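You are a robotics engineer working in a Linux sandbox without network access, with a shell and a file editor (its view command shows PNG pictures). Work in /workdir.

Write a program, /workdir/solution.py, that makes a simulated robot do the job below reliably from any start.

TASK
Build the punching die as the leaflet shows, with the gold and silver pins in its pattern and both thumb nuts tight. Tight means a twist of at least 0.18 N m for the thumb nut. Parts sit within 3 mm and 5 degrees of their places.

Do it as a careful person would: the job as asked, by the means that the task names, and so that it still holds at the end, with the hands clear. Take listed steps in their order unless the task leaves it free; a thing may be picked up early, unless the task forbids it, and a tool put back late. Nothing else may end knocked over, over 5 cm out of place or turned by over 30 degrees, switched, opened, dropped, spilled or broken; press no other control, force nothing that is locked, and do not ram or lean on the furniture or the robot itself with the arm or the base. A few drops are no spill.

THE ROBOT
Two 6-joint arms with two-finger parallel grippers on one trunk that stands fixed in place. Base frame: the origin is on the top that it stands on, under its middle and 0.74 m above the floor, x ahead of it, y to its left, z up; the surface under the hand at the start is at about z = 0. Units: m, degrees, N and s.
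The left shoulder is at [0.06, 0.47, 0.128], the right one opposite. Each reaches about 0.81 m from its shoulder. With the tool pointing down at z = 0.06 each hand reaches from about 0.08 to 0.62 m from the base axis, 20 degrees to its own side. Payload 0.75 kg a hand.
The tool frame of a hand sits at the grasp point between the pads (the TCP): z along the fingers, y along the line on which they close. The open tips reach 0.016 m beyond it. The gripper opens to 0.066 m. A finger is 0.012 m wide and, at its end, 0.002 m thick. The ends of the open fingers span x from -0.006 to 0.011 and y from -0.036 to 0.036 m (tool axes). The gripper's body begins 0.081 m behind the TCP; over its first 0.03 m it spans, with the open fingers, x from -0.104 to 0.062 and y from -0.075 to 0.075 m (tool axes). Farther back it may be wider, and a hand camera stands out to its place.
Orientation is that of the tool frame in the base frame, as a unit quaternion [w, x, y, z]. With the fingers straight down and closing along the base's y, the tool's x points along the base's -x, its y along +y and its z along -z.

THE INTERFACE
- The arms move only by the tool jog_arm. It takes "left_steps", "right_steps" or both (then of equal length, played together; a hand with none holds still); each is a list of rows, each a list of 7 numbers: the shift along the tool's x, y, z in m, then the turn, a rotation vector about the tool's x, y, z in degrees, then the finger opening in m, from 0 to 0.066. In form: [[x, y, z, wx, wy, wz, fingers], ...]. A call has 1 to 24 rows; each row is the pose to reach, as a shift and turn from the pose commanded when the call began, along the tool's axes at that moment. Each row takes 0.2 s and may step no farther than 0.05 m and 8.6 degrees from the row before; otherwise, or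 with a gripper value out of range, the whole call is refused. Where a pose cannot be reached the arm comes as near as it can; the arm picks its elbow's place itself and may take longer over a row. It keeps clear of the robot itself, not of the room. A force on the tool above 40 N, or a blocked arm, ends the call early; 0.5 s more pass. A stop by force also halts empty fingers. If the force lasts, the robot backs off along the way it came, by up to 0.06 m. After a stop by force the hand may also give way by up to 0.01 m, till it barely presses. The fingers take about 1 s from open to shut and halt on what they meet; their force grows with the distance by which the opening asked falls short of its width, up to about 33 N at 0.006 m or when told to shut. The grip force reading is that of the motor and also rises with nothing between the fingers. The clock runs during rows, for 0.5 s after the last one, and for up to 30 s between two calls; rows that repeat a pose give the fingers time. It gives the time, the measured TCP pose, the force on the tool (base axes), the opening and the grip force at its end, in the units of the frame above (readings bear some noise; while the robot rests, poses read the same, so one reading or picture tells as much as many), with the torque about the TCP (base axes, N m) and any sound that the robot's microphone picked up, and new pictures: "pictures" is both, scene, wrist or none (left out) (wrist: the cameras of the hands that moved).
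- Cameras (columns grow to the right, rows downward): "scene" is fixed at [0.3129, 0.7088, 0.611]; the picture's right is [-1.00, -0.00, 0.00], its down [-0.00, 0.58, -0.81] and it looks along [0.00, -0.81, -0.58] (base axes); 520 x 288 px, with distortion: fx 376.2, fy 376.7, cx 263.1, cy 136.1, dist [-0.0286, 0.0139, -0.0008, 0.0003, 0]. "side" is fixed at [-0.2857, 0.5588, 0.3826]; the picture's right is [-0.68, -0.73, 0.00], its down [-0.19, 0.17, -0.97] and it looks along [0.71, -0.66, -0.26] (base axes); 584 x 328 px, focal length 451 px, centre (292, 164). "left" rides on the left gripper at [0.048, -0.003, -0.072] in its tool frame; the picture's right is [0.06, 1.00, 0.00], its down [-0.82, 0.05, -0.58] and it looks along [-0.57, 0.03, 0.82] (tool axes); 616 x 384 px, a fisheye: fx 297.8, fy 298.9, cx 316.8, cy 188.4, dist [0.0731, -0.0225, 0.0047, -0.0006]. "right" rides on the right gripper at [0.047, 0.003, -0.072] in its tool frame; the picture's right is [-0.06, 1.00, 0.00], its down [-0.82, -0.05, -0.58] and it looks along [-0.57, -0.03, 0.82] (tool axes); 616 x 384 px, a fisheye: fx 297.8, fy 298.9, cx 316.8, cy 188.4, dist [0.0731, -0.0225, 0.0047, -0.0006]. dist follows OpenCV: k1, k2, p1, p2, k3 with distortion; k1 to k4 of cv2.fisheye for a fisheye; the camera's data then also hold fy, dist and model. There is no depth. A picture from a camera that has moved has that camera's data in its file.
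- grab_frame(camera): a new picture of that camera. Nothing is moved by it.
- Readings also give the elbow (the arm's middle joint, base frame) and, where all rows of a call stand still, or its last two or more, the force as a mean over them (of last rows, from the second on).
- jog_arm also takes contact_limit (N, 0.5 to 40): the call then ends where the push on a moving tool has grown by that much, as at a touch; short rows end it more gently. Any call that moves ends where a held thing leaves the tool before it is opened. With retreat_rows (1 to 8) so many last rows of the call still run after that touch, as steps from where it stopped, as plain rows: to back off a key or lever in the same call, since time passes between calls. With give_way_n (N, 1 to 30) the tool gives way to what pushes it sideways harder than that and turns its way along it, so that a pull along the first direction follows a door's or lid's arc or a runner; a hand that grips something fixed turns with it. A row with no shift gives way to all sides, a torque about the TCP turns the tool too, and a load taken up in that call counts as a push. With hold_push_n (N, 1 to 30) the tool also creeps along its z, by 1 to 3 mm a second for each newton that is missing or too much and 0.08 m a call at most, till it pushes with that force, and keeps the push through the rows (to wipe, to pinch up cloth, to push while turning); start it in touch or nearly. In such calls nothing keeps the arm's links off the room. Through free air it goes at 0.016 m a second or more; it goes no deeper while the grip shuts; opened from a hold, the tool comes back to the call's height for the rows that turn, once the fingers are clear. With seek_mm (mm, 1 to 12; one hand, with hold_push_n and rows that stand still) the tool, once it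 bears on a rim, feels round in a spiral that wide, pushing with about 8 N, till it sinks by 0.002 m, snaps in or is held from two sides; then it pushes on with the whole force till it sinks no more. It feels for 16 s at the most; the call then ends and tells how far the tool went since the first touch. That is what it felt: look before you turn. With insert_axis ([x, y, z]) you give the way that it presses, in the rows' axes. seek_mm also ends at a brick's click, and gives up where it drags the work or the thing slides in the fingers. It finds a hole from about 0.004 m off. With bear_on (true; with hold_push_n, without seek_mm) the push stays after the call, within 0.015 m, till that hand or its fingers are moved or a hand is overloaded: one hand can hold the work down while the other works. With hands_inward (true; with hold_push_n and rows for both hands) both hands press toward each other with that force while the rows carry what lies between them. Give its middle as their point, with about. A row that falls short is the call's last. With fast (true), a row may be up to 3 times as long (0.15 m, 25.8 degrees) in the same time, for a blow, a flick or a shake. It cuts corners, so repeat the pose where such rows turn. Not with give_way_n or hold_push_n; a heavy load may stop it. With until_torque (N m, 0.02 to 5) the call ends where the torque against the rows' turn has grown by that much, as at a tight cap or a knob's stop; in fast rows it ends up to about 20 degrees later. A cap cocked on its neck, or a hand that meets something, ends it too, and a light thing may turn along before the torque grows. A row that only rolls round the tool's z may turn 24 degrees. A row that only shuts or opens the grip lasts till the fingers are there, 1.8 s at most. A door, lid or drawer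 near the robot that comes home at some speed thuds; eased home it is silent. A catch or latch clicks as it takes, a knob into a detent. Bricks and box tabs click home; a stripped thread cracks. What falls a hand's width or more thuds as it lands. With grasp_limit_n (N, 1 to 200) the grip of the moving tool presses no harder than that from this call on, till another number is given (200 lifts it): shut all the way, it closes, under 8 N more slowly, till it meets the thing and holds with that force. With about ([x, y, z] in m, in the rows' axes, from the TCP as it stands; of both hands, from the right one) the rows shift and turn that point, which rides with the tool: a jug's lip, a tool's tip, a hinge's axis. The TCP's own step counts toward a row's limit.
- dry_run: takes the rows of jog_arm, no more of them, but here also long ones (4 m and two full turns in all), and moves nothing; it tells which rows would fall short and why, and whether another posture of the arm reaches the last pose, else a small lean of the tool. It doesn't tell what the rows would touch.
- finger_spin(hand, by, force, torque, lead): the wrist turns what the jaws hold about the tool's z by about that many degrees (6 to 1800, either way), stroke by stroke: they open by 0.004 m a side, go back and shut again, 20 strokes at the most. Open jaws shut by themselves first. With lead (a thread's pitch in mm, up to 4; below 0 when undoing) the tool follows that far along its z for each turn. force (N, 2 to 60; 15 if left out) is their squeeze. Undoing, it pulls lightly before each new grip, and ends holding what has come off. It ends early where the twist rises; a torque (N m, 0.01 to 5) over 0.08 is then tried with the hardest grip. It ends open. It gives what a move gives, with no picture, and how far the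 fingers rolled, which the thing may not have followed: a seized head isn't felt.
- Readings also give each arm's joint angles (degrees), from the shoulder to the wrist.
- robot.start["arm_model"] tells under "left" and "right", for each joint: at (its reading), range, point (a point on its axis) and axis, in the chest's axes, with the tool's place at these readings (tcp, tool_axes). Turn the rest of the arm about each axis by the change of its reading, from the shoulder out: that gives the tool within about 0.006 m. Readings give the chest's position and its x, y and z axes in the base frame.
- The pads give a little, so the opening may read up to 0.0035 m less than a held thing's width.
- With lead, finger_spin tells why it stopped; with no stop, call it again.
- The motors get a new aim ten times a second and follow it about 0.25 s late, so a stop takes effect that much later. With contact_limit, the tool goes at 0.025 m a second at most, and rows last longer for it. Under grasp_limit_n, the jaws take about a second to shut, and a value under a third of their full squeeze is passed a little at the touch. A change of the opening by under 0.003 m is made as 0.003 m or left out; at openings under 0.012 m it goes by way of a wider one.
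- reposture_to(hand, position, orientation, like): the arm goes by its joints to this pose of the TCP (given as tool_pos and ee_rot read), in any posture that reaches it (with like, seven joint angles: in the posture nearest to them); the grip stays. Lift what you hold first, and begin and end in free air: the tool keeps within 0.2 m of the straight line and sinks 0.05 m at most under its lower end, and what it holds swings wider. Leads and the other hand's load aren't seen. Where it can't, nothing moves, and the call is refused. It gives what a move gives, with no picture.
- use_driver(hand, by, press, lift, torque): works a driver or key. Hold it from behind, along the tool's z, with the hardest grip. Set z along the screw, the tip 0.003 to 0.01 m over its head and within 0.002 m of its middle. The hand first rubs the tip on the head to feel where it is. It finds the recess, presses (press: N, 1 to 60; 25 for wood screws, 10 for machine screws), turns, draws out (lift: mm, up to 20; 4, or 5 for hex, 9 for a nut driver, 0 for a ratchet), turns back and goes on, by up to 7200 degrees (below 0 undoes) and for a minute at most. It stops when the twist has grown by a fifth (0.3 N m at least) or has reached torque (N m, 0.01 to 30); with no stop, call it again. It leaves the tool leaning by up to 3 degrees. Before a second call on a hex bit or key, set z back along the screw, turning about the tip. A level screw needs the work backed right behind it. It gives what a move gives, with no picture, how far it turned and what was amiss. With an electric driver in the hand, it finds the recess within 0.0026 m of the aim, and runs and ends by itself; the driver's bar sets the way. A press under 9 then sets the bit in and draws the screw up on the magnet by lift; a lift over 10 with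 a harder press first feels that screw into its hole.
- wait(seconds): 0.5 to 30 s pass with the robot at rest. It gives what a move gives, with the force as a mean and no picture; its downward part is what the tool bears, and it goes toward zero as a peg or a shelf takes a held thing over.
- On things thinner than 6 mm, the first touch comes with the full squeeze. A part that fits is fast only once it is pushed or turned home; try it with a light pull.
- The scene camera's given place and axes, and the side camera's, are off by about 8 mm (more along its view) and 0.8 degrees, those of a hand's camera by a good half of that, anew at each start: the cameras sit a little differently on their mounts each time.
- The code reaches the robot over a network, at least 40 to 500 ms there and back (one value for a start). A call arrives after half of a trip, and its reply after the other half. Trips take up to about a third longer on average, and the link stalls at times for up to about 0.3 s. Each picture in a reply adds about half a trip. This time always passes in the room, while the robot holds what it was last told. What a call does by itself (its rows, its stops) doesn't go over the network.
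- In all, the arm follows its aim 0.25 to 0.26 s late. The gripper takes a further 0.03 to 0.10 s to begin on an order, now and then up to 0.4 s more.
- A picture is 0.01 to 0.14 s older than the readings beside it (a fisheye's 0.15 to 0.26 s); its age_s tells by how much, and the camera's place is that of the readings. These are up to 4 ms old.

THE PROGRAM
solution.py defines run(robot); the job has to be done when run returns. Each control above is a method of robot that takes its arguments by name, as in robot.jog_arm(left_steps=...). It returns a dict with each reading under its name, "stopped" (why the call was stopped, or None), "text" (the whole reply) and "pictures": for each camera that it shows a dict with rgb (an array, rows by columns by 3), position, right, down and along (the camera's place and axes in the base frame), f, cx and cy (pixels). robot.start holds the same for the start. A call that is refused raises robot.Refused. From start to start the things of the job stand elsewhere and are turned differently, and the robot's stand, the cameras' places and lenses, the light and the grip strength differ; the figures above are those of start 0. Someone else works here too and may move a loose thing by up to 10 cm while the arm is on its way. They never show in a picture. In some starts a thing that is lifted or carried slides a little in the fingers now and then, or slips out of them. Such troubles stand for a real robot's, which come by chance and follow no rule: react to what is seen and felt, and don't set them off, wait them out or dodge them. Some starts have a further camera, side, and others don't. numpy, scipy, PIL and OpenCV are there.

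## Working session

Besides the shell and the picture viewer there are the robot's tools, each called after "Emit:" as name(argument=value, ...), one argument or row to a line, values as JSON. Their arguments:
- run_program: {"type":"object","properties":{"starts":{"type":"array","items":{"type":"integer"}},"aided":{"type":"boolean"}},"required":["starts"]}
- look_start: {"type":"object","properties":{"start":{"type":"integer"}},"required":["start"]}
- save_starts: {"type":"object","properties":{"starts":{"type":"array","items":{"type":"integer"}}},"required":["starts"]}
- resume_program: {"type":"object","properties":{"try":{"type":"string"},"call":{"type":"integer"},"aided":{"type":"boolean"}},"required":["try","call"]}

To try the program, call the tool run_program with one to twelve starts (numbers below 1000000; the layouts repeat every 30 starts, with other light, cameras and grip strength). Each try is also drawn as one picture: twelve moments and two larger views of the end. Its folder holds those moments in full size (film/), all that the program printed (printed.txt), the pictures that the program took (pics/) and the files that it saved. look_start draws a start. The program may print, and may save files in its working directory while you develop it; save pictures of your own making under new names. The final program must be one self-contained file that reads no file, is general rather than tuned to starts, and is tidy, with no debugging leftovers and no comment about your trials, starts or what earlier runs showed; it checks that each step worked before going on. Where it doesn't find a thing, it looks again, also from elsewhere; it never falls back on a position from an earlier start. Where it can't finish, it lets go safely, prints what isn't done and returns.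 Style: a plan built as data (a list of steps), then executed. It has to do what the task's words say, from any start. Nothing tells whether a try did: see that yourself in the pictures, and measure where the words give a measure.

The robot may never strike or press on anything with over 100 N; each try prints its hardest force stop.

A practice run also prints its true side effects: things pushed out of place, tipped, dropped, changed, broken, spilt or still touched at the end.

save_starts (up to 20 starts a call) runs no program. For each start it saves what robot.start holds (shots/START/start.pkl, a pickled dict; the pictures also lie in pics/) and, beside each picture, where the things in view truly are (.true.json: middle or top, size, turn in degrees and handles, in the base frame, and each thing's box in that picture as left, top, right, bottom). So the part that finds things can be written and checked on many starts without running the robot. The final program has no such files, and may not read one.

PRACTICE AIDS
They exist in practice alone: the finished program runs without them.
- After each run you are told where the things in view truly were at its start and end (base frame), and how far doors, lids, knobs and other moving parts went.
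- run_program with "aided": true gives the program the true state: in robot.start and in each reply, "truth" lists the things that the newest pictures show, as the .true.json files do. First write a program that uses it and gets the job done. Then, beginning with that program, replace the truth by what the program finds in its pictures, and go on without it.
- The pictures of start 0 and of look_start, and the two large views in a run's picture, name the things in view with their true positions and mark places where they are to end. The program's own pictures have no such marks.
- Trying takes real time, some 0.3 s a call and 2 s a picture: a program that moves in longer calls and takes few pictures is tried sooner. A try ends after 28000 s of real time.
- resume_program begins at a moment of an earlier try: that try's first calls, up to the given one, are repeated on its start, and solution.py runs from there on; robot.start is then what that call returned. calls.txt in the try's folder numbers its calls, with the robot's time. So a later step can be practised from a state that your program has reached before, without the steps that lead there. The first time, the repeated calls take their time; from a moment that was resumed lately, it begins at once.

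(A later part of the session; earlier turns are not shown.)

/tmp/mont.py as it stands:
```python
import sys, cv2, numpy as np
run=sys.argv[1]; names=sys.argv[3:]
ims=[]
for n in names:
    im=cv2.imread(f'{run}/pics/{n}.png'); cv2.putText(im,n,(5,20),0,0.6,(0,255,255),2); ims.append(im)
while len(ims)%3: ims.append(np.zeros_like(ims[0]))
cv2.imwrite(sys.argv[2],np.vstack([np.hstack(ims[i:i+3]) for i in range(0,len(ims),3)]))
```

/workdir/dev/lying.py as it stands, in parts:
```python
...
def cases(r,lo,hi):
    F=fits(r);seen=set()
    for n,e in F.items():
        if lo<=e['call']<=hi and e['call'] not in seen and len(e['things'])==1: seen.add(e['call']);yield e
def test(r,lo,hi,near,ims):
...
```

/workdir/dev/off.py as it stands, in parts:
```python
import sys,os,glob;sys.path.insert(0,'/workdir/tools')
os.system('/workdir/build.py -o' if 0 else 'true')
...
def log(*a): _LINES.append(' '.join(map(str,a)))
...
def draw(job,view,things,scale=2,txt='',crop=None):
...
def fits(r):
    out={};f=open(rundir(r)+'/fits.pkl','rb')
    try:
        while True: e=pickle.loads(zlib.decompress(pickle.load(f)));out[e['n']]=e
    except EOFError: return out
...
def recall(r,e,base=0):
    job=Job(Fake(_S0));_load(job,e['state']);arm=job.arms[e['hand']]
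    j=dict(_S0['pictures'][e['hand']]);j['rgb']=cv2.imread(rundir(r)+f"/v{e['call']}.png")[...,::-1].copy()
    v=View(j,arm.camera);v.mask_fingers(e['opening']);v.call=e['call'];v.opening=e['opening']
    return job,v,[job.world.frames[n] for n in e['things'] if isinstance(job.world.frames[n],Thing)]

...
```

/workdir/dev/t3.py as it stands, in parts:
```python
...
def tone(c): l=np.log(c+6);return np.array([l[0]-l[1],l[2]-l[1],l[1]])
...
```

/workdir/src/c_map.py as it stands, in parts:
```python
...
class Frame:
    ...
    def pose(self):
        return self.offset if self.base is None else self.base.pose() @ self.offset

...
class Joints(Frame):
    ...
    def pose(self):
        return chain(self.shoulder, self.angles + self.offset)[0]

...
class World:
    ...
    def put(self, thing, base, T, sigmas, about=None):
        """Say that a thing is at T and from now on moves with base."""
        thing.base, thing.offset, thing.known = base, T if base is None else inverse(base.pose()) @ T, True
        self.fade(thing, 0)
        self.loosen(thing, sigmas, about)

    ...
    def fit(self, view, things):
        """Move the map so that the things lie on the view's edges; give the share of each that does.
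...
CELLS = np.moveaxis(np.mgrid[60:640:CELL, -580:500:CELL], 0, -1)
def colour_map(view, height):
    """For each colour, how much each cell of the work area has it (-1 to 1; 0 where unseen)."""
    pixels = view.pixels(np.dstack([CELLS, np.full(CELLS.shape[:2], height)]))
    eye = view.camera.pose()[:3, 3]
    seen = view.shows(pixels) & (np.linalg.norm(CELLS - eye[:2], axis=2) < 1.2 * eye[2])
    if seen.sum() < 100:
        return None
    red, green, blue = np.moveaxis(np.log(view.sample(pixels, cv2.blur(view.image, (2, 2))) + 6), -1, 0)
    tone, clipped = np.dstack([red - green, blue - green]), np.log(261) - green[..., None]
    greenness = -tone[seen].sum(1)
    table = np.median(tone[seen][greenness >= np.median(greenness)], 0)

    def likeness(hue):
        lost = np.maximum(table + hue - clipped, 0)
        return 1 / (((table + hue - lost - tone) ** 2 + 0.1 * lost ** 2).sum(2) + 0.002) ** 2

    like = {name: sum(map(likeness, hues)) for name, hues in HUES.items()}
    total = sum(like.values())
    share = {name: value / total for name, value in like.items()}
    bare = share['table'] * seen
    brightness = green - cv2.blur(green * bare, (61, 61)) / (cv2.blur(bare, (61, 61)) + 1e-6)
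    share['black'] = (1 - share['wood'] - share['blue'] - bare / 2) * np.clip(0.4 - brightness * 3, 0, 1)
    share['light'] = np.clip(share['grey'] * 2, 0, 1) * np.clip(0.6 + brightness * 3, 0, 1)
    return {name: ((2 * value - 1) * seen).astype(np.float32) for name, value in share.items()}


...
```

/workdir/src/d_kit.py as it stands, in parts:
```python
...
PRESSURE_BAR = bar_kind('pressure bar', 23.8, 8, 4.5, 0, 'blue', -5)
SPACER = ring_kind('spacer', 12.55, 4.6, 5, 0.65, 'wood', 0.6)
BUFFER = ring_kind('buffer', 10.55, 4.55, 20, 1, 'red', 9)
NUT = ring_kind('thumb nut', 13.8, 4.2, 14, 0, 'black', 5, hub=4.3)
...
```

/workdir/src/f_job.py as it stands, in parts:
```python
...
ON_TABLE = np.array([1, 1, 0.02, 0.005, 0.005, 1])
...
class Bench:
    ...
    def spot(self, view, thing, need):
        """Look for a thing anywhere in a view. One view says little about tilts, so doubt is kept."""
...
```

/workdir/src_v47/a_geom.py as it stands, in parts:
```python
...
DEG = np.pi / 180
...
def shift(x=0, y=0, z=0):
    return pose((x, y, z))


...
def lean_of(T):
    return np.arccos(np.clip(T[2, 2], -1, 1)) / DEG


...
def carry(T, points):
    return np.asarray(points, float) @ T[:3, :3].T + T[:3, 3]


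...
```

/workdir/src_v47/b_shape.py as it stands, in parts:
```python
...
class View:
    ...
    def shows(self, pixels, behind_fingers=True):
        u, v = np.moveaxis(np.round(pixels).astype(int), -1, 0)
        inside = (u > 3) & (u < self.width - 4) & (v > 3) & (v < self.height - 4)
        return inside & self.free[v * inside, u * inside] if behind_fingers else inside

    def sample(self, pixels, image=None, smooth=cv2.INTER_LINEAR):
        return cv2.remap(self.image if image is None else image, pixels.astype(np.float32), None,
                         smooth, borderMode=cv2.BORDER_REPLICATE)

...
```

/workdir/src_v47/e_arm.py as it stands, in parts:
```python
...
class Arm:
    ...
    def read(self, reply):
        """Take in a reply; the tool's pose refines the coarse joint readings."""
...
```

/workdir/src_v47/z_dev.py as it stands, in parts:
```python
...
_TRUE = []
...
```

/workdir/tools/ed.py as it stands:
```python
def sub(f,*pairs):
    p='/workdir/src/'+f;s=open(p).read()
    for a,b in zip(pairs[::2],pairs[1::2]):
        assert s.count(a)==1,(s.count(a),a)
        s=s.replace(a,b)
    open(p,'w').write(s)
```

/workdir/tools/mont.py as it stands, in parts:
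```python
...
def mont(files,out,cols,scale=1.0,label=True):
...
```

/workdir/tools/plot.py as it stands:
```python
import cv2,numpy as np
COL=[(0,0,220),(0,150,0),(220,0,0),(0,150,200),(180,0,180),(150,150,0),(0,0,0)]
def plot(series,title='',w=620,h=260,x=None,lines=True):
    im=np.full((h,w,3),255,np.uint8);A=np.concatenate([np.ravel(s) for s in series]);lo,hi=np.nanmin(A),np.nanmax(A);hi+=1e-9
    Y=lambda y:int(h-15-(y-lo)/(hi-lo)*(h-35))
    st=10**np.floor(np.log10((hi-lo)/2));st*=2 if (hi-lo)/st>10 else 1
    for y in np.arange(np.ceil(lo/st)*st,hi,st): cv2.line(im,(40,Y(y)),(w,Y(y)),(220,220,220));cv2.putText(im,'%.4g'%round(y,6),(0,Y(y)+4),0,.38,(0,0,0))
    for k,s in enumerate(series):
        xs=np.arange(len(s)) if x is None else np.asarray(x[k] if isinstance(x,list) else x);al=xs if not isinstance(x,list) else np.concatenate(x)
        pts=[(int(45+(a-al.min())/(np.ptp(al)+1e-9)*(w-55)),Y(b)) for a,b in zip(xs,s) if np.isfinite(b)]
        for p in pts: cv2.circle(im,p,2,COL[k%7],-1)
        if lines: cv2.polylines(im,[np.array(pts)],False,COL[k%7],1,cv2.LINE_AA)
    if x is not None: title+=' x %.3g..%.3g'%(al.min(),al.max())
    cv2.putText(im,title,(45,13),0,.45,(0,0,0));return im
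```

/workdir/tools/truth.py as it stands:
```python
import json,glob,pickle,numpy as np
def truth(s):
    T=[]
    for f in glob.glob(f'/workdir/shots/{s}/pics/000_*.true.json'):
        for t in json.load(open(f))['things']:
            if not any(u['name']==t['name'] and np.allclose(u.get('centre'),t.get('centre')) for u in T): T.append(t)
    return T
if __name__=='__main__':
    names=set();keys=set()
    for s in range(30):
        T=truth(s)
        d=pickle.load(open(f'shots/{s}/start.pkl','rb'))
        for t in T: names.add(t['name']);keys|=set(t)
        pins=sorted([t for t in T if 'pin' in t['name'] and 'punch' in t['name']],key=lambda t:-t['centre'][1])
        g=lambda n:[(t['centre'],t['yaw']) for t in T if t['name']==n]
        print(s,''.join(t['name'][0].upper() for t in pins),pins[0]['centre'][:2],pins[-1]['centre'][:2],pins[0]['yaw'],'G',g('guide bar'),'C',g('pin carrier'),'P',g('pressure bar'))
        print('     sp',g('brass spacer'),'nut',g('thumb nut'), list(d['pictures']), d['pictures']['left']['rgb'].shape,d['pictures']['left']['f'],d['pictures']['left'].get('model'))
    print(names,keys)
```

Emit:
resume_program(
  try="049_start265",
  call=117,
)

```text
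start 265: the program ran to its end; ended at 419 s after 60 calls; force stops 0; side effects: none; picture: runs/051_start265/film.png
truly, at the start (base frame, m): guide bar middle [0.403, -0.223, 0.019], turned 1.0 degrees; pin carrier middle [0.404, -0.331, 0.016], turned 1.0 degrees; pressure bar middle [0.403, -0.278, 0.016], turned 1.0 degrees; long punch pin middle [0.454, 0.075, 0.032], turned -109.0 degrees; short punch pin middle [0.466, 0.109, 0.03], turned -109.0 degrees; long punch pin middle [0.442, 0.041, 0.032], turned -109.0 degrees; short punch pin middle [0.43, 0.007, 0.03], turned -109.0 degrees; short punch pin middle [0.394, -0.094, 0.03], turned -109.0 degrees; long punch pin middle [0.418, -0.026, 0.032], turned -109.0 degrees; short punch pin middle [0.382, -0.128, 0.03], turned -109.0 degrees; long punch pin middle [0.406, -0.06, 0.032], turned -109.0 degrees; brass spacer middle [0.254, 0.267, 0.021], turned -80.0 degrees; urethane buffer middle [0.313, 0.278, 0.02], turned -80.0 degrees; brass spacer middle [0.265, 0.208, 0.021], turned -80.0 degrees; urethane buffer middle [0.324, 0.219, 0.02], turned -80.0 degrees; thumb nut middle [0.372, 0.288, 0.017], turned 100.0 degrees
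truly, at the end (base frame, m): guide bar middle [0.403, -0.223, 0.019], turned 1.0 degrees; pin carrier middle [0.404, -0.331, 0.016], turned 1.0 degrees; pressure bar middle [0.403, -0.278, 0.016], turned 1.0 degrees; long punch pin middle [0.454, 0.075, 0.032], turned -109.0 degrees; short punch pin middle [0.466, 0.109, 0.03], turned -109.0 degrees; long punch pin middle [0.442, 0.041, 0.032], turned -109.0 degrees; short punch pin middle [0.43, 0.007, 0.03], turned -109.0 degrees; short punch pin middle [0.394, -0.094, 0.03], turned -109.0 degrees; long punch pin middle [0.418, -0.026, 0.032], turned -109.0 degrees; short punch pin middle [0.382, -0.128, 0.03], turned -109.0 degrees; long punch pin middle [0.406, -0.06, 0.032], turned -109.0 degrees; brass spacer middle [0.297, 0.097, 0.021], turned -98.0 degrees; urethane buffer middle [0.313, 0.278, 0.02], turned -80.0 degrees; brass spacer middle [0.297, -0.147, 0.021], turned 153.0 degrees; urethane buffer middle [0.324, 0.219, 0.02], turned -80.0 degrees; thumb nut middle [0.372, 0.288, 0.017], turned 100.0 degrees
None 175
```

```bash
cd /workdir && grep -v "aim\|step \[\| dip " runs/051_start265/log.txt | cut -c1-150 | awk '/fit#/{printf "%s%s ", $1, $3; next}{print ""; print}' | cut -c1-900; cd runs/051_start265; ls v*.png | tr '\n' ' '; python3 - <<'E'
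import cv2,glob,numpy as np,re
fs=sorted(glob.glob('v*.png'),key=lambda f:int(re.sub(r'\D','',f)))[:12]
ims=[cv2.putText(cv2.imread(f),f,(5,20),0,.6,(0,255,255),2) for f in fs]
while len(ims)%3: ims.append(ims[0]*0)
im=np.vstack([np.hstack(ims[i:i+3]) for i in range(0,len(ims),3)]);cv2.imwrite('/tmp/m1.png',cv2.resize(im,None,fx=.75,fy=.75,interpolation=cv2.INTER_AREA))
E
```

```text
[117] STEP 11 mount spacer right die -121.9 92 18
[119]spacer:0.72 [119]spacer:0.68 [119]spacer:0.60 [119]spacer:0.00 [119]spacer:0.00 [119]spacer:0.00 [119]spacer:0.00 [119]spacer:0.00 [119]spacer:0.62 [119]spacer:0.63 [119]spacer:0.51 [119]spacer:0.59 [119]spacer:0.63 [119]spacer:0.73 [119]spacer:0.74 [119]spacer:0.67 [119]spacer:0.52 [119]spacer:0.00 [119]spacer:0.65 [119]spacer:0.58 [119]spacer:0.68 [119]spacer:0.69 [119]spacer:0.77 [119]spacer:0.74 [119]spacer:0.55 [119]spacer:0.51 [119]spacer:0.49 [119]spacer:0.34 [119]spacer:0.47 [119]spacer:0.46 [119]spacer:0.60 [119]spacer:0.49 [119]spacer:0.37 [119]spacer:0.46 [119]spacer:0.53 [119]spacer:0.42 [119]spacer:0.77 [119]spacer:0.00 [119]spacer:0.48 [119]spacer:0.32 [119]spacer:0.73 [119]spacer:0.47 [119]spacer:0.34 [119]spacer:0.32 [119]spacer:0.76 [119]spacer:0.47 [119]spacer:0.47 [119]spacer:0.34 [119]spacer:0.76 [119]spacer:0.29 [119]spacer:0.41 [119]spacer:0.31 [119]spacer:0.77
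[129] found again spacer [ 236.56 -258.33   14.84    6.73   89.67  -13.54]

[129] pick spacer right makeshift 19.36 [ 51.   2. 130.  -5.  54.  65.] 13.14
[131]spacer:0.80 [133]spacer:0.93 [137]spacer:0.89 
[137] closed in [-1.15  0.03  0.58 -0.16  0.01  0.11]

[138] grip 23.6
[140]spacer:0.92 
[140]   held [ 5.83 -0.06 -0.73] [ 0.13 -0.06 -0.17] w 23.6
[143]spacer:0.89 
[143]   held [ 5.91 -0.06 -0.8 ] [ 0.08  0.   -0.07] w 23.6

[147] down [ 212.54 -180.6     8.44  -41.46   31.1    98.45] [ 210.   -180.      8.89  -40.96   31.43   98.89]

[149] pick spacer right  0.91 [ 63.   9. 122.  -2.  51. -27.] 12.11
[151]spacer:0.87 [153]spacer:0.90 [158]spacer:0.96 
[158] closed in [ 0.14 -0.82 -0.12 -0.06  0.07 -0.09]

[159] grip 22.9
[161]spacer:0.92 
[161]   held [-0.46 -0.08  4.57] [-0.75 -0.09 -0.05] w 22.9

[161] thread spacer right 0.94 [ 54.  19. 103.  -2.  60.   7.] 38.23
[163]die:0.96 [163]spacer:0.76 
[163]   held [-0.4  -0.07  4.54] [ 0.05  0.02 -0.04] w 22.9
[165]die:0.97 [170]spacer:0.76 
[170]   held [-0.41 -0.09  4.46] [-0.01 -0.02 -0.08] w 22.9

[170] dipped 0 [ 0.4  -0.23 -6.06]

[172] seated 0.64
[175]die:0.96 
[175] mounted 0.72 [-0.08  0.14 -1.72 -0.   -0.    0.  ]
v119.png v121.png v123.png v125.png v127.png v129.png v131.png v133.png v137.png v140.png v143.png v151.png v153.png v158.png v161.png v163.png v165.png v170.png v175.png 
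```

View /tmp/m1.png

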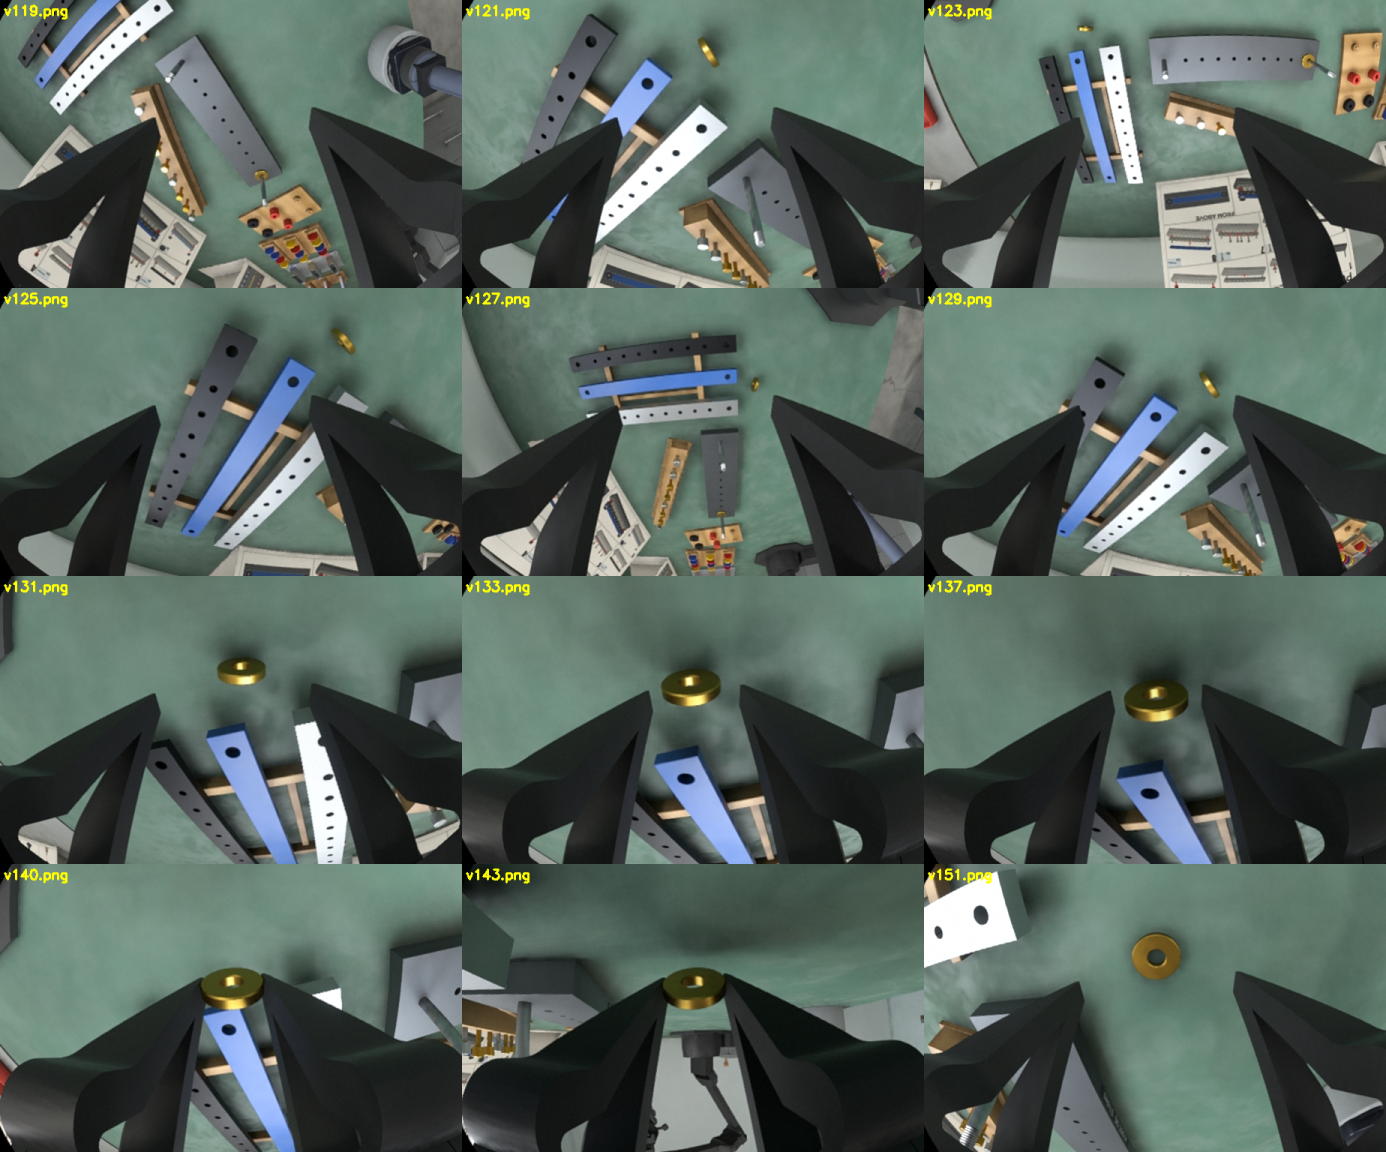

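```bash
cd /workdir && cat dev/lost.py; cat > dev/edge.py <<'E'
exec(open('/workdir/dev/lying.py').read().split("if __name__")[0])
ims=[]
test('51/265',119,129,(255,-70),ims)
mont(ims,'/workdir/v/m1.png',3)
E
python3 dev/edge.py
```

```text
exec(open('/workdir/dev/off.py').read())
import re
def cases():
    out=[]
    for r,n,t in (('31/108',115,(232,-63,0)),('31/108',119,(232,-63,0)),('31/108',123,(232,-63,0)),('31/108',127,(232,-63,0)),('27/1',188,(350,192,10)),('27/1',191,(350,192,10)),('31/104',75,(235,74,0)),('31/107',70,(149,66,0)),('31/109',182,(204,65,0)),('31/9',185,(198,-2,0)),('31/105',36,(214,1,0))):
        job,v,th=recall(r,fits(r)[n]);out.append((f'{r}#{n}',job,v,th[0],np.array(t,float)))
    for d in sorted(glob.glob('/workdir/runs/031_start*')+glob.glob('/workdir/runs/027_start*')):
        r=os.path.basename(d).replace('_start','/');L=open(d+'/log.txt').read();F=fits(r)
        n=[int(m[1]) for m in re.finditer(r'fit#(\d+) tray:0\.[89]',L[:L.index('STEP 9 ')])][-1]
        m=[int(m[1]) for m in re.finditer(r'fit#(\d+) rack:0\.[6-9]',L[:L.index('STEP 7 ')])][-1]
        for nn,ks in((n,(1,3,5)),(m,(1,2,7))):
          for k in ks:
            job,v,th=recall(r,F[nn]);job.world.fit(v,th)
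            for t in th: t.known=True
            t=th[k];p=t.pose()[:3,3].copy()
            if t.kind in PINS:
                t.kind=GOLD_PIN if k==2 else SILVER_PIN;p[2]=6
            if v.shows(v.pixels(p+(0,0,t.kind.height))): out.append((f'{r}#{nn}',job,v,t,p))
    return out
51/265 119 spacer cam z 325 True [ 285.9 -221.1    2.5] lean 0 best 0.59 other [(0.53, 22), (0.5, 21)] 60 fits 3.4s
51/265 121 spacer cam z 179 False [255.  -70.    2.5] lean 0 best 0.42 other [(0.42, 22), (0.39, 90)] 60 fits 2.6s
51/265 123 spacer cam z 356 True [ 332.3 -302.    15.2] lean 83 best 0.52 other [(0.49, 84), (0.45, 95)] 60 fits 3.7s
51/265 125 spacer cam z 179 False [255.  -70.    2.5] lean 0 best 0.53 other [(0.53, 22), (0.24, 85)] 33 fits 2.4s
51/265 127 spacer cam z 356 True [ 331.4 -304.6   15.2] lean 89 best 0.66 other [(0.59, 21), (0.59, 22)] 51 fits 3.9s
51/265 129 spacer cam z 178 False [255.  -70.    2.5] lean 0 best 0.50 other [(0.5, 90), (0.5, 89)] 60 fits 3.0s
```

View /workdir/v/m1.png

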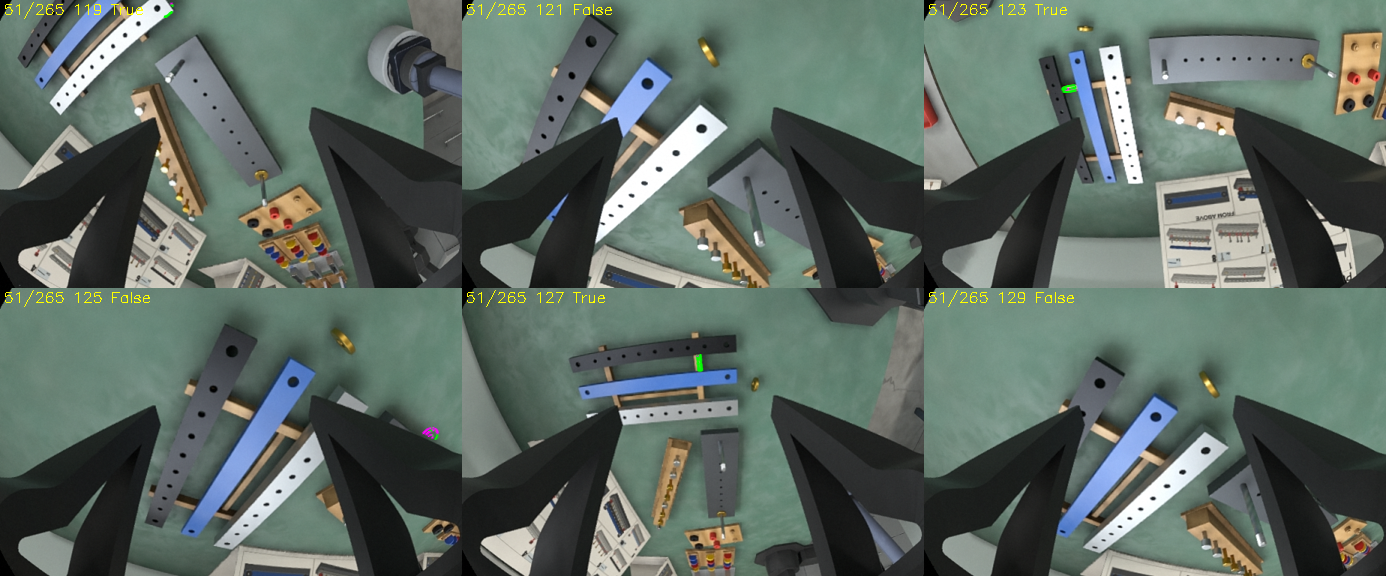

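```bash
cd /workdir && cat > dev/gold.py <<'E'
exec(open('/workdir/dev/off.py').read())
import re
def tone_at(v,pts):
    img=cv2.blur(v.image,(2,2))
    pixels=v.pixels(np.dstack([CELLS,np.zeros(CELLS.shape[:2])]));eye=v.camera.pose()[:3,3]
    seen=v.shows(pixels)&(np.linalg.norm(CELLS-eye[:2],axis=2)<1.2*eye[2])
    r,g,b=np.moveaxis(np.log(v.sample(pixels,img)+6),-1,0);tone=np.dstack([r-g,b-g]);gr=-tone[seen].sum(1);table=np.median(tone[seen][gr>=np.median(gr)],0)
    px=v.pixels(pts);px=px[v.shows(px)]
    if len(px)<3: return None
    r,g,b=np.moveaxis(np.log(v.sample(px[None],img)[0]+6),-1,0)
    return np.median(np.c_[r-g,b-g]-table,0),np.exp(np.median(g))
ring=np.array([(8.5*np.cos(a),8.5*np.sin(a),5) for a in np.arange(12)*np.pi/6])
for d in sorted(glob.glob('/workdir/runs/048_start*')+glob.glob('/workdir/runs/047_start*')):
    r=os.path.basename(d).replace('_start','/');L=open(d+'/log.txt').read();F=fits(r)
    n=[int(m[1]) for m in re.finditer(r'fit#(\d+) tray:0\.[6-9]',L[:L.index('STEP 9 ')])][-1]
    job,v,th=recall(r,F[n]);job.world.fit(v,th)
    a=tone_at(v,np.vstack([carry(t.pose(),ring) for t in th[1:3]]));b=tone_at(v,carry(th[0].pose(),[(x,y,10) for x in(-30,30) for y in (-40,0,40)]))
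    n=[int(m[1]) for m in re.finditer(r'fit#(\d+) rack:0\.[6-9]',L[:L.index('STEP 10 ')])][-1]
    job,v,th=recall(r,F[n]);job.world.fit(v,th)
    ps=sorted(th[1:],key=lambda p:-p.offset[2,3])[:4]
    c=tone_at(v,np.vstack([carry(t.pose(),[(0,0,51),(2,0,51),(-2,0,51)]) for t in ps]));e=tone_at(v,carry(th[0].pose(),[(x,y,30) for x in(-108,-72,-36,0,36,72,108) for y in (-10,10)]))
    print(r,'spacer',a,'tray',b,'pin',c,'rack',e)
F=fits('51/265')
for c in (121,123,125,127,129):
    e=[e for e in F.values() if e['call']==c][0];job,v,th=recall('51/265',e);px=v.pixels(np.array([236.5,-258.3,14]));u,w=px.round().astype(int)
    p=np.log(v.image[max(w-12,0):w+12,u-12:u+12].reshape(-1,3)+6);t=np.c_[p[:,0]-p[:,1],p[:,2]-p[:,1]];tb=np.median(t,0);k=np.argsort(t[:,1])
    print(c,t[k[[5,20,40,60]]].ravel()-np.tile(tb,4))
E
python3 dev/gold.py | sed 's/array//g;s/np.float32//g' | cut -c1-200; cat dev/survey.py | head -40
```

```text
047/238 spacer (([ 0.34, -0.66], dtype=float32), (228.60757)) tray (([ 0.39, -0.17], dtype=float32), (205.44576)) pin (([0.21, 0.06], dtype=float32), (259.59372)) rack (([ 0.39, -0.15], dtype=float32)
047/239 spacer (([ 0.42, -0.7 ], dtype=float32), (179.5063)) tray (([ 0.25, -0.18], dtype=float32), (246.9415)) pin (([ 0.31, -0.62], dtype=float32), (228.51318)) rack (([ 0.41, -0.23], dtype=float32)
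047/240 spacer (([0.2 , 0.19], dtype=float32), (103.68993)) tray (([ 0.37, -0.09], dtype=float32), (177.28206)) pin (([ 0.34, -0.66], dtype=float32), (204.1517)) rack (([ 0.4, -0.2], dtype=float32), (
047/241 spacer (([ 0.38, -0.66], dtype=float32), (203.66138)) tray (([ 0.35, -0.2 ], dtype=float32), (219.06052)) pin (([0.17, 0.06], dtype=float32), (260.332)) rack (([ 0.35, -0.19], dtype=float32), 
047/242 spacer (([ 0.39, -0.67], dtype=float32), (115.11473)) tray (([ 0.44, -0.23], dtype=float32), (134.01)) pin (([ 0.44, -0.87], dtype=float32), (137.0507)) rack (([ 0.43, -0.23], dtype=float32), 
047/243 spacer (([ 0.3 , -0.55], dtype=float32), (211.28514)) tray (([ 0.39, -0.19], dtype=float32), (173.74306)) pin (([ 0.43, -0.92], dtype=float32), (154.41985)) rack (([ 0.4, -0.2], dtype=float32)
047/244 spacer (([0.25, 0.13], dtype=float32), (109.529686)) tray (([ 0.36, -0.1 ], dtype=float32), (165.12753)) pin (([ 0.25, -0.73], dtype=float32), (258.86356)) rack (([ 0.4 , -0.22], dtype=float32
047/245 spacer (([0.25, 0.09], dtype=float32), (237.59528)) tray (([ 0.39, -0.12], dtype=float32), (175.47829)) pin (([0.24, 0.03], dtype=float32), (254.63622)) rack (([ 0.39, -0.14], dtype=float32), 
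047/246 spacer (([0.1 , 0.08], dtype=float32), (241.7026)) tray (([ 0.16, -0.1 ], dtype=float32), (228.80069)) pin (([0.02, 0.03], dtype=float32), (258.62274)) rack (([ 0.36, -0.17], dtype=float32), (
047/247 spacer (([0.21, 0.09], dtype=float32), (258.26755)) tray (([ 0.36, -0.1 ], dtype=float32), (186.38335)) pin (([0.2 , 0.13], dtype=float32), (237.1562)) rack (([ 0.38, -0.19], dtype=float32), (
047/248 spacer (([0.23, 0.04], dtype=float32), (251.3506)) tray (([ 0.3 , -0.06], dtype=float32), (229.06236)) pin (([0.24, 0.07], dtype=float32), (260.9042)) rack (([ 0.34, -0.13], dtype=float32), (2
047/249 spacer (([0.21, 0.15], dtype=float32), (146.69208)) tray (([ 0.37, -0.18], dtype=float32), (226.88986)) pin (([ 0.21, -0.11], dtype=float32), (258.94772)) rack (([ 0.38, -0.19], dtype=float32)
048/250 spacer (([0.21, 0.18], dtype=float32), (123.26403)) tray (([ 0.38, -0.13], dtype=float32), (177.44476)) pin (([ 0.44, -0.85], dtype=float32), (207.22153)) rack (([ 0.41, -0.19], dtype=float32)
048/251 spacer (([ 0.4 , -0.68], dtype=float32), (113.25284)) tray (([ 0.42, -0.22], dtype=float32), (175.27289)) pin (([0.2 , 0.12], dtype=float32), (260.5547)) rack (([ 0.39, -0.15], dtype=float32),
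048/252 spacer (([0.19, 0.19], dtype=float32), (118.67369)) tray (([ 0.37, -0.13], dtype=float32), (183.71428)) pin (([0.21, 0.09], dtype=float32), (243.74124)) rack (([ 0.39, -0.16], dtype=float32), 
048/253 spacer (([ 0.19, -0.3 ], dtype=float32), (252.0907)) tray (([ 0.35, -0.1 ], dtype=float32), (184.85048)) pin (([ 0.44, -0.96], dtype=float32), (122.7754)) rack (([ 0.45, -0.28], dtype=float32)
048/254 spacer (([0.18, 0.18], dtype=float32), (164.35126)) tray (([ 0.3 , -0.06], dtype=float32), (233.57399)) pin (([0.18, 0.12], dtype=float32), (260.2974)) rack (([ 0.24, -0.11], dtype=float32), (
048/255 spacer (([ 0.35, -0.66], dtype=float32), (227.13138)) tray (([ 0.37, -0.13], dtype=float32), (193.513)) pin (([ 0.46, -0.92], dtype=float32), (194.07428)) rack (([ 0.29, -0.19], dtype=float32)
048/256 spacer (([0.17, 0.14], dtype=float32), (260.92432)) tray (([ 0.33, -0.09], dtype=float32), (220.08029)) pin (([ 0.33, -0.71], dtype=float32), (222.67123)) rack (([ 0.4 , -0.22], dtype=float32)
048/257 spacer (([ 0.28, -0.66], dtype=float32), (232.50742)) tray (([ 0.36, -0.11], dtype=float32), (187.79834)) pin (([ 0.28, -0.41], dtype=float32), (218.55637)) rack (([ 0.36, -0.2 ], dtype=float3
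048/258 spacer (([ 0.4, -0.6], dtype=float32), (147.74196)) tray (([ 0.44, -0.18], dtype=float32), (146.5542)) pin (([ 0.49, -0.98], dtype=float32), (158.2285)) rack (([ 0.46, -0.26], dtype=float32), 
048/259 spacer (([0.2 , 0.16], dtype=float32), (165.44104)) tray (([ 0.28, -0.1 ], dtype=float32), (238.82222)) pin (([ 0.21, -0.35], dtype=float32), (252.87059)) rack (([ 0.34, -0.14], dtype=float32)
048/260 spacer (([ 0.41, -0.7 ], dtype=float32), (175.2088)) tray (([ 0.39, -0.19], dtype=float32), (181.0331)) pin (([ 0.49, -1.02], dtype=float32), (187.66621)) rack (([ 0.42, -0.22], dtype=float32)
048/261 spacer (([0.17, 0.13], dtype=float32), (260.91812)) tray (([ 0.25, -0.07], dtype=float32), (240.59367)) pin (([0.15, 0.08], dtype=float32), (234.85564)) rack (([ 0.35, -0.12], dtype=float32), 
121 [ 0.32 -0.72  0.27 -0.67  0.34 -0.63  0.34 -0.62]
123 [ 0.32 -0.73  0.35 -0.65  0.23 -0.58  0.28 -0.5 ]
125 [ 0.05 -0.4   0.19 -0.38  0.07 -0.34  0.08 -0.32]
127 [ 0.41 -0.96  0.34 -0.77  0.26 -0.65  0.39 -0.59]
129 [ 0.16 -0.74  0.19 -0.71  0.34 -0.64  0.32 -0.6 ]
"""replay the spot() calls of the survey; compare with the map at the start of step 10"""
exec(open('/workdir/dev/off.py').read())
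import time
for d in [d for pat in sys.argv[1:] for d in sorted(glob.glob('/workdir/runs/'+pat))]:
    r=str(int(d.split('/')[-1][:3]))+'/'+d.split('start')[1];F=fits(r);f=open(d+'/checks.pkl','rb');C={}
    try:
        while True: c=pickle.load(f);C[c[0]]=c
    except EOFError: pass
    ref=Job(Fake(_S0));_load(ref,pickle.loads(zlib.decompress(base64.b64decode(C[10][2]))));seen=set();out=[]
    for n,e in F.items():
        if e['call']>C[10][1] or not e['things'] or e['things'][0] in seen: continue
        job,v,th=recall(r,e);t=th[0];seen.add(e['things'][0])
        for m in th: m.known=False
        t.offset=shift();t0=time.time();ok=job.spot(v,t,.6);R=ref.world.frames[e['things'][0]]
        x=untwist(inverse(R.pose())@t.pose());out.append(f'{t.kind.name[:5]} {"" if ok else "NO "}{x[0]:.0f},{x[1]:.0f},{x[5]:.0f}')
    print(r,' | '.join(out),flush=True)
```

```bash
cd /workdir && cat > /tmp/e.py <<'E'
import sys;sys.path.insert(0,'/workdir/tools')
from ed import sub
sub('c_map.py','''    return {name: ((2 * value''','''    share['brass'] = np.clip((table - tone)[..., 1] * 6 - 1.5, 0, 1)
    return {name: ((2 * value''')
sub('d_kit.py',"0.65, 'wood', 0.6)","0.65, 'brass', 0.6)")
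E
python3 /tmp/e.py; cat > dev/edge.py <<'E'
exec(open('/workdir/dev/lying.py').read().split("if __name__")[0])
ims=[]
for e in cases('51/265',119,137):
    job,v,th=recall('51/265',e);t=th[0];job.world.put(t,None,shift(236,-258,0),ON_TABLE);t.known=False;t.fallen=True;_TRUE.clear();ok=job.spot(v,t,.45)
    g=lambda a:np.linalg.norm(carry(a[3],t.kind.middle)[:2]-(236,-258))
    print(e['call'],'true',[(round(float(a[0]),2),int(lean_of(a[3])),int(np.arctan2(a[3][1,2],a[3][0,2])/DEG)) for a in sorted(_TRUE,key=lambda a:-a[0]) if g(a)<12][:5],'false raw',[(round(float(a[0]+g(a)/1200),2),int(lean_of(a[3]))) for a in sorted(_TRUE,key=lambda a:-a[0]-g(a)/1200) if g(a)>=12 and a[1]][:3])
    u=v.pixels(np.array([236,-258,13]));u=np.clip(u,40,(570,340));ims.append(draw(job,v,[t],4,str(e['call']),(int(u[0])-40,int(u[1])-40,int(u[0])+40,int(u[1])+40)))
mont(ims,'/workdir/v/m1.png',5)
E
python3 dev/edge.py
```

```text
119 true [] false raw [(0.72, 0), (0.65, 19), (0.62, 21)]
121 true [(0.67, 89, -13), (0.62, 91, 165), (0.59, 89, -12), (0.54, 90, 166), (0.54, 89, -13)] false raw [(0.58, 22), (0.52, 22), (0.48, 20)]
123 true [(0.86, 88, -14), (0.85, 91, 165), (0.82, 88, -17), (0.8, 92, 162), (0.57, 0, 33)] false raw [(0.52, 29), (0.5, 32), (0.45, 0)]
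125 true [(0.75, 92, -12), (0.71, 91, -13), (0.71, 89, 166), (0.68, 90, -14), (0.66, 90, 168)] false raw [(0.67, 22), (0.63, 21), (0.52, 21)]
127 true [(0.74, 88, 166), (0.7, 92, -13), (0.53, 39, -176), (0.52, 85, -23), (0.49, 0, -130)] false raw [(0.77, 0), (0.76, 21), (0.76, 22)]
129 true [(0.65, 89, -11), (0.65, 90, 168), (0.64, 89, -13), (0.64, 90, 166), (0.63, 89, 167)] false raw [(0.52, 19), (0.51, 0), (0.44, 22)]
131 true [(0.75, 90, -14), (0.75, 89, 166), (0.75, 89, -14), (0.74, 90, 165), (0.74, 90, 165)] false raw [(0.8, 22), (0.72, 89), (0.57, 22)]
133 true [(0.86, 90, -14), (0.86, 90, -13), (0.86, 90, -13), (0.86, 90, -14), (0.85, 90, -13)] false raw [(0.56, 0), (0.5, 20), (0.45, 22)]
137 true [(0.87, 89, 166), (0.86, 90, -14), (0.85, 89, 165), (0.45, 27, 0), (0.42, 21, 3)] false raw [(0.56, 17), (0.51, 28), (0.45, 0)]
```

View /workdir/v/m1.png

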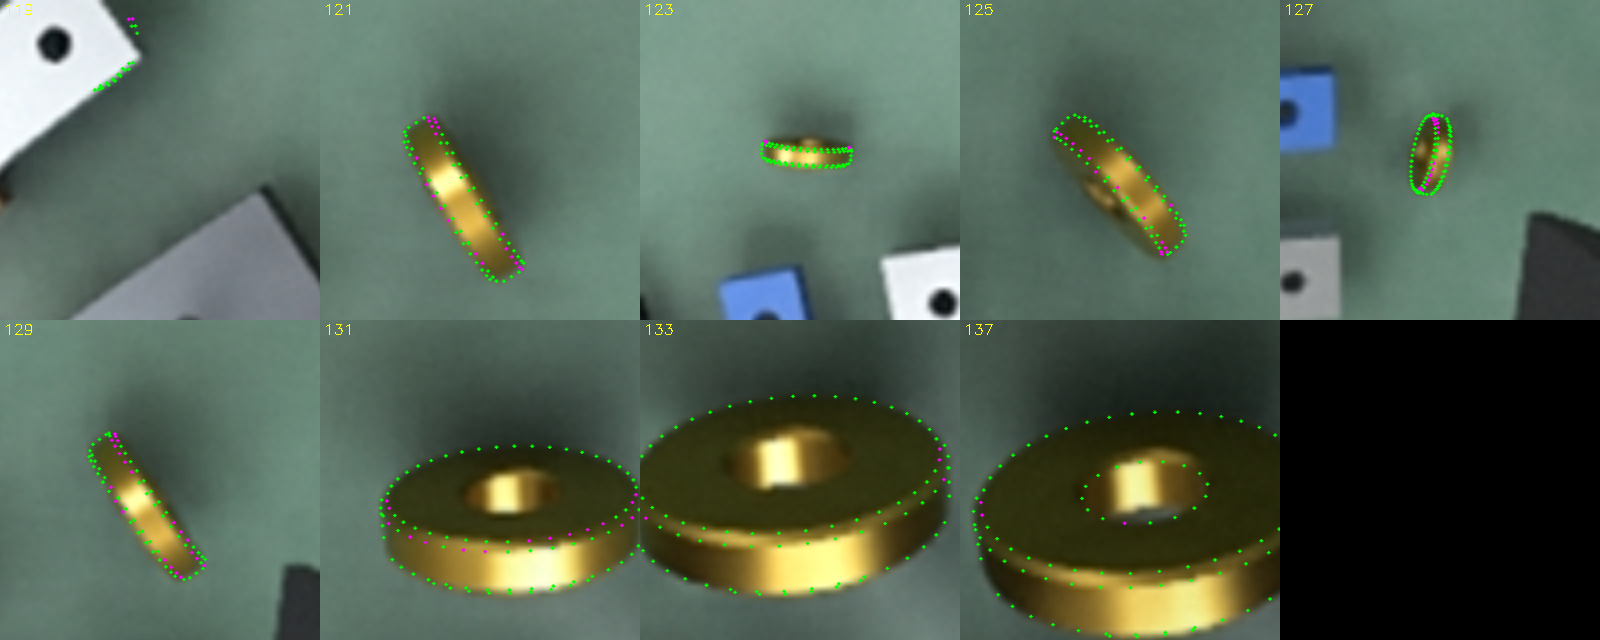

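```bash
cd /workdir && cat > dev/edge2.py <<'E'
exec(open('/workdir/dev/lying.py').read().split("if __name__")[0])
from multiprocessing import Pool
def work(d):
    r=str(int(d.split('/')[-1][:3]))+'/'+d.split('start')[1];out=[]
    try: L=open(d+'/log.txt').read()
    except OSError: return out
    ms=list(re.finditer(r'\[(\d+)\] found again (spacer|thumb nut) \[([^\]]*)\]',L))
    for m in ms[:2]:
        c=int(m[1]);x=np.array(m[3].split(),float)
        nxt=L[m.end():]
        if 'grip ' not in nxt or 'TROUBLE' in nxt[:nxt.index('] grip ')]: continue
        try: es=list(cases(r,c-3,c))
        except Exception: continue
        for e in es:
            try: job,v,th=recall(r,e)
            except Exception: continue
            t=th[0]
            if t.kind not in (SPACER,NUT) or t.base is not None: continue
            job.world.put(t,None,shift(x[0]+30,x[1]+30,0),ON_TABLE);t.known=False;t.fallen=True;_TRUE.clear();ok=job.spot(v,t,.45)
            g=lambda a:np.linalg.norm(a[3][:2,3]-x[:2])
            f=lambda c:max([a[0] for a in _TRUE if a[1] and c(a)],default=0)
            out.append(f"{r} {e['call']} {t.kind.name[:6]} z{v.camera.pose()[2,3]:.0f} lean {np.hypot(*x[3:5]):.0f} true {f(lambda a:g(a)<10 and lean_of(a[3])<65):.2f} edge {f(lambda a:lean_of(a[3])>=65):.2f} other {f(lambda a:g(a)>=10 and lean_of(a[3])<65):.2f}")
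    return out
ds=[d for p in ('03[1-9]','04[0-8]','050') for d in sorted(glob.glob(f'/workdir/runs/{p}_start*'))]
with Pool(os.cpu_count()) as P:
    for o in P.imap(work,ds):
        for l in o: print(l,flush=True)
E
nproc; OMP_NUM_THREADS=1 timeout 560 python3 dev/edge2.py > /tmp/edge2.txt 2>&1; wc -l /tmp/edge2.txt; awk '{d=$8-$10; print d, $0}' /tmp/edge2.txt | sort -n | head -24
```

```text
2
45 /tmp/edge2.txt
-0.16 46/224 78 spacer z321 lean 47 true 0.49 edge 0.65 other 0.71
0.04 43/226 105 spacer z338 lean 39 true 0.70 edge 0.66 other 0.62
0.13 44/226 103 spacer z340 lean 38 true 0.73 edge 0.60 other 0.62
0.19 40/217 882 thumb  z340 lean 0 true 0.77 edge 0.58 other 0.00
0.23 36/154 614 thumb  z332 lean 0 true 0.88 edge 0.65 other 0.31
0.25 33/123 91 spacer z333 lean 0 true 0.80 edge 0.55 other 0.46
0.25 47/238 602 thumb  z340 lean 0 true 0.83 edge 0.58 other 0.46
0.25 48/261 106 spacer z191 lean 0 true 0.79 edge 0.54 other 0.52
0.26 44/226 105 spacer z191 lean 38 true 0.82 edge 0.56 other 0.66
0.26 47/238 604 thumb  z190 lean 0 true 0.91 edge 0.65 other 0.50
0.27 43/222 122 spacer z184 lean 37 true 0.76 edge 0.49 other 0.47
0.27 46/236 82 spacer z185 lean 0 true 0.79 edge 0.52 other 0.73
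0.28 40/216 144 spacer z331 lean 0 true 0.86 edge 0.58 other 0.49
0.28 46/224 80 spacer z174 lean 47 true 0.79 edge 0.51 other 0.67
0.3 35/141 645 thumb  z332 lean 0 true 0.88 edge 0.58 other 0.50
0.3 46/236 80 spacer z333 lean 0 true 0.86 edge 0.56 other 0.78
0.34 36/143 663 thumb  z331 lean 0 true 0.89 edge 0.55 other 0.56
0.34 43/229 102 spacer z192 lean 0 true 0.88 edge 0.54 other 0.44
0.34 48/250 631 thumb  z332 lean 25 true 0.84 edge 0.50 other 0.53
0.34 50/265 105 spacer z178 lean 0 true 0.87 edge 0.53 other 0.41
0.35 35/141 626 thumb  z328 lean 0 true 0.88 edge 0.53 other 0.51
0.35 43/226 107 spacer z191 lean 39 true 0.76 edge 0.41 other 0.65
0.36 39/205 82 spacer z334 lean 0 true 0.81 edge 0.45 other 0.46
0.37 31/9 668 thumb  z335 lean 0 true 0.84 edge 0.47 other 0.00
```

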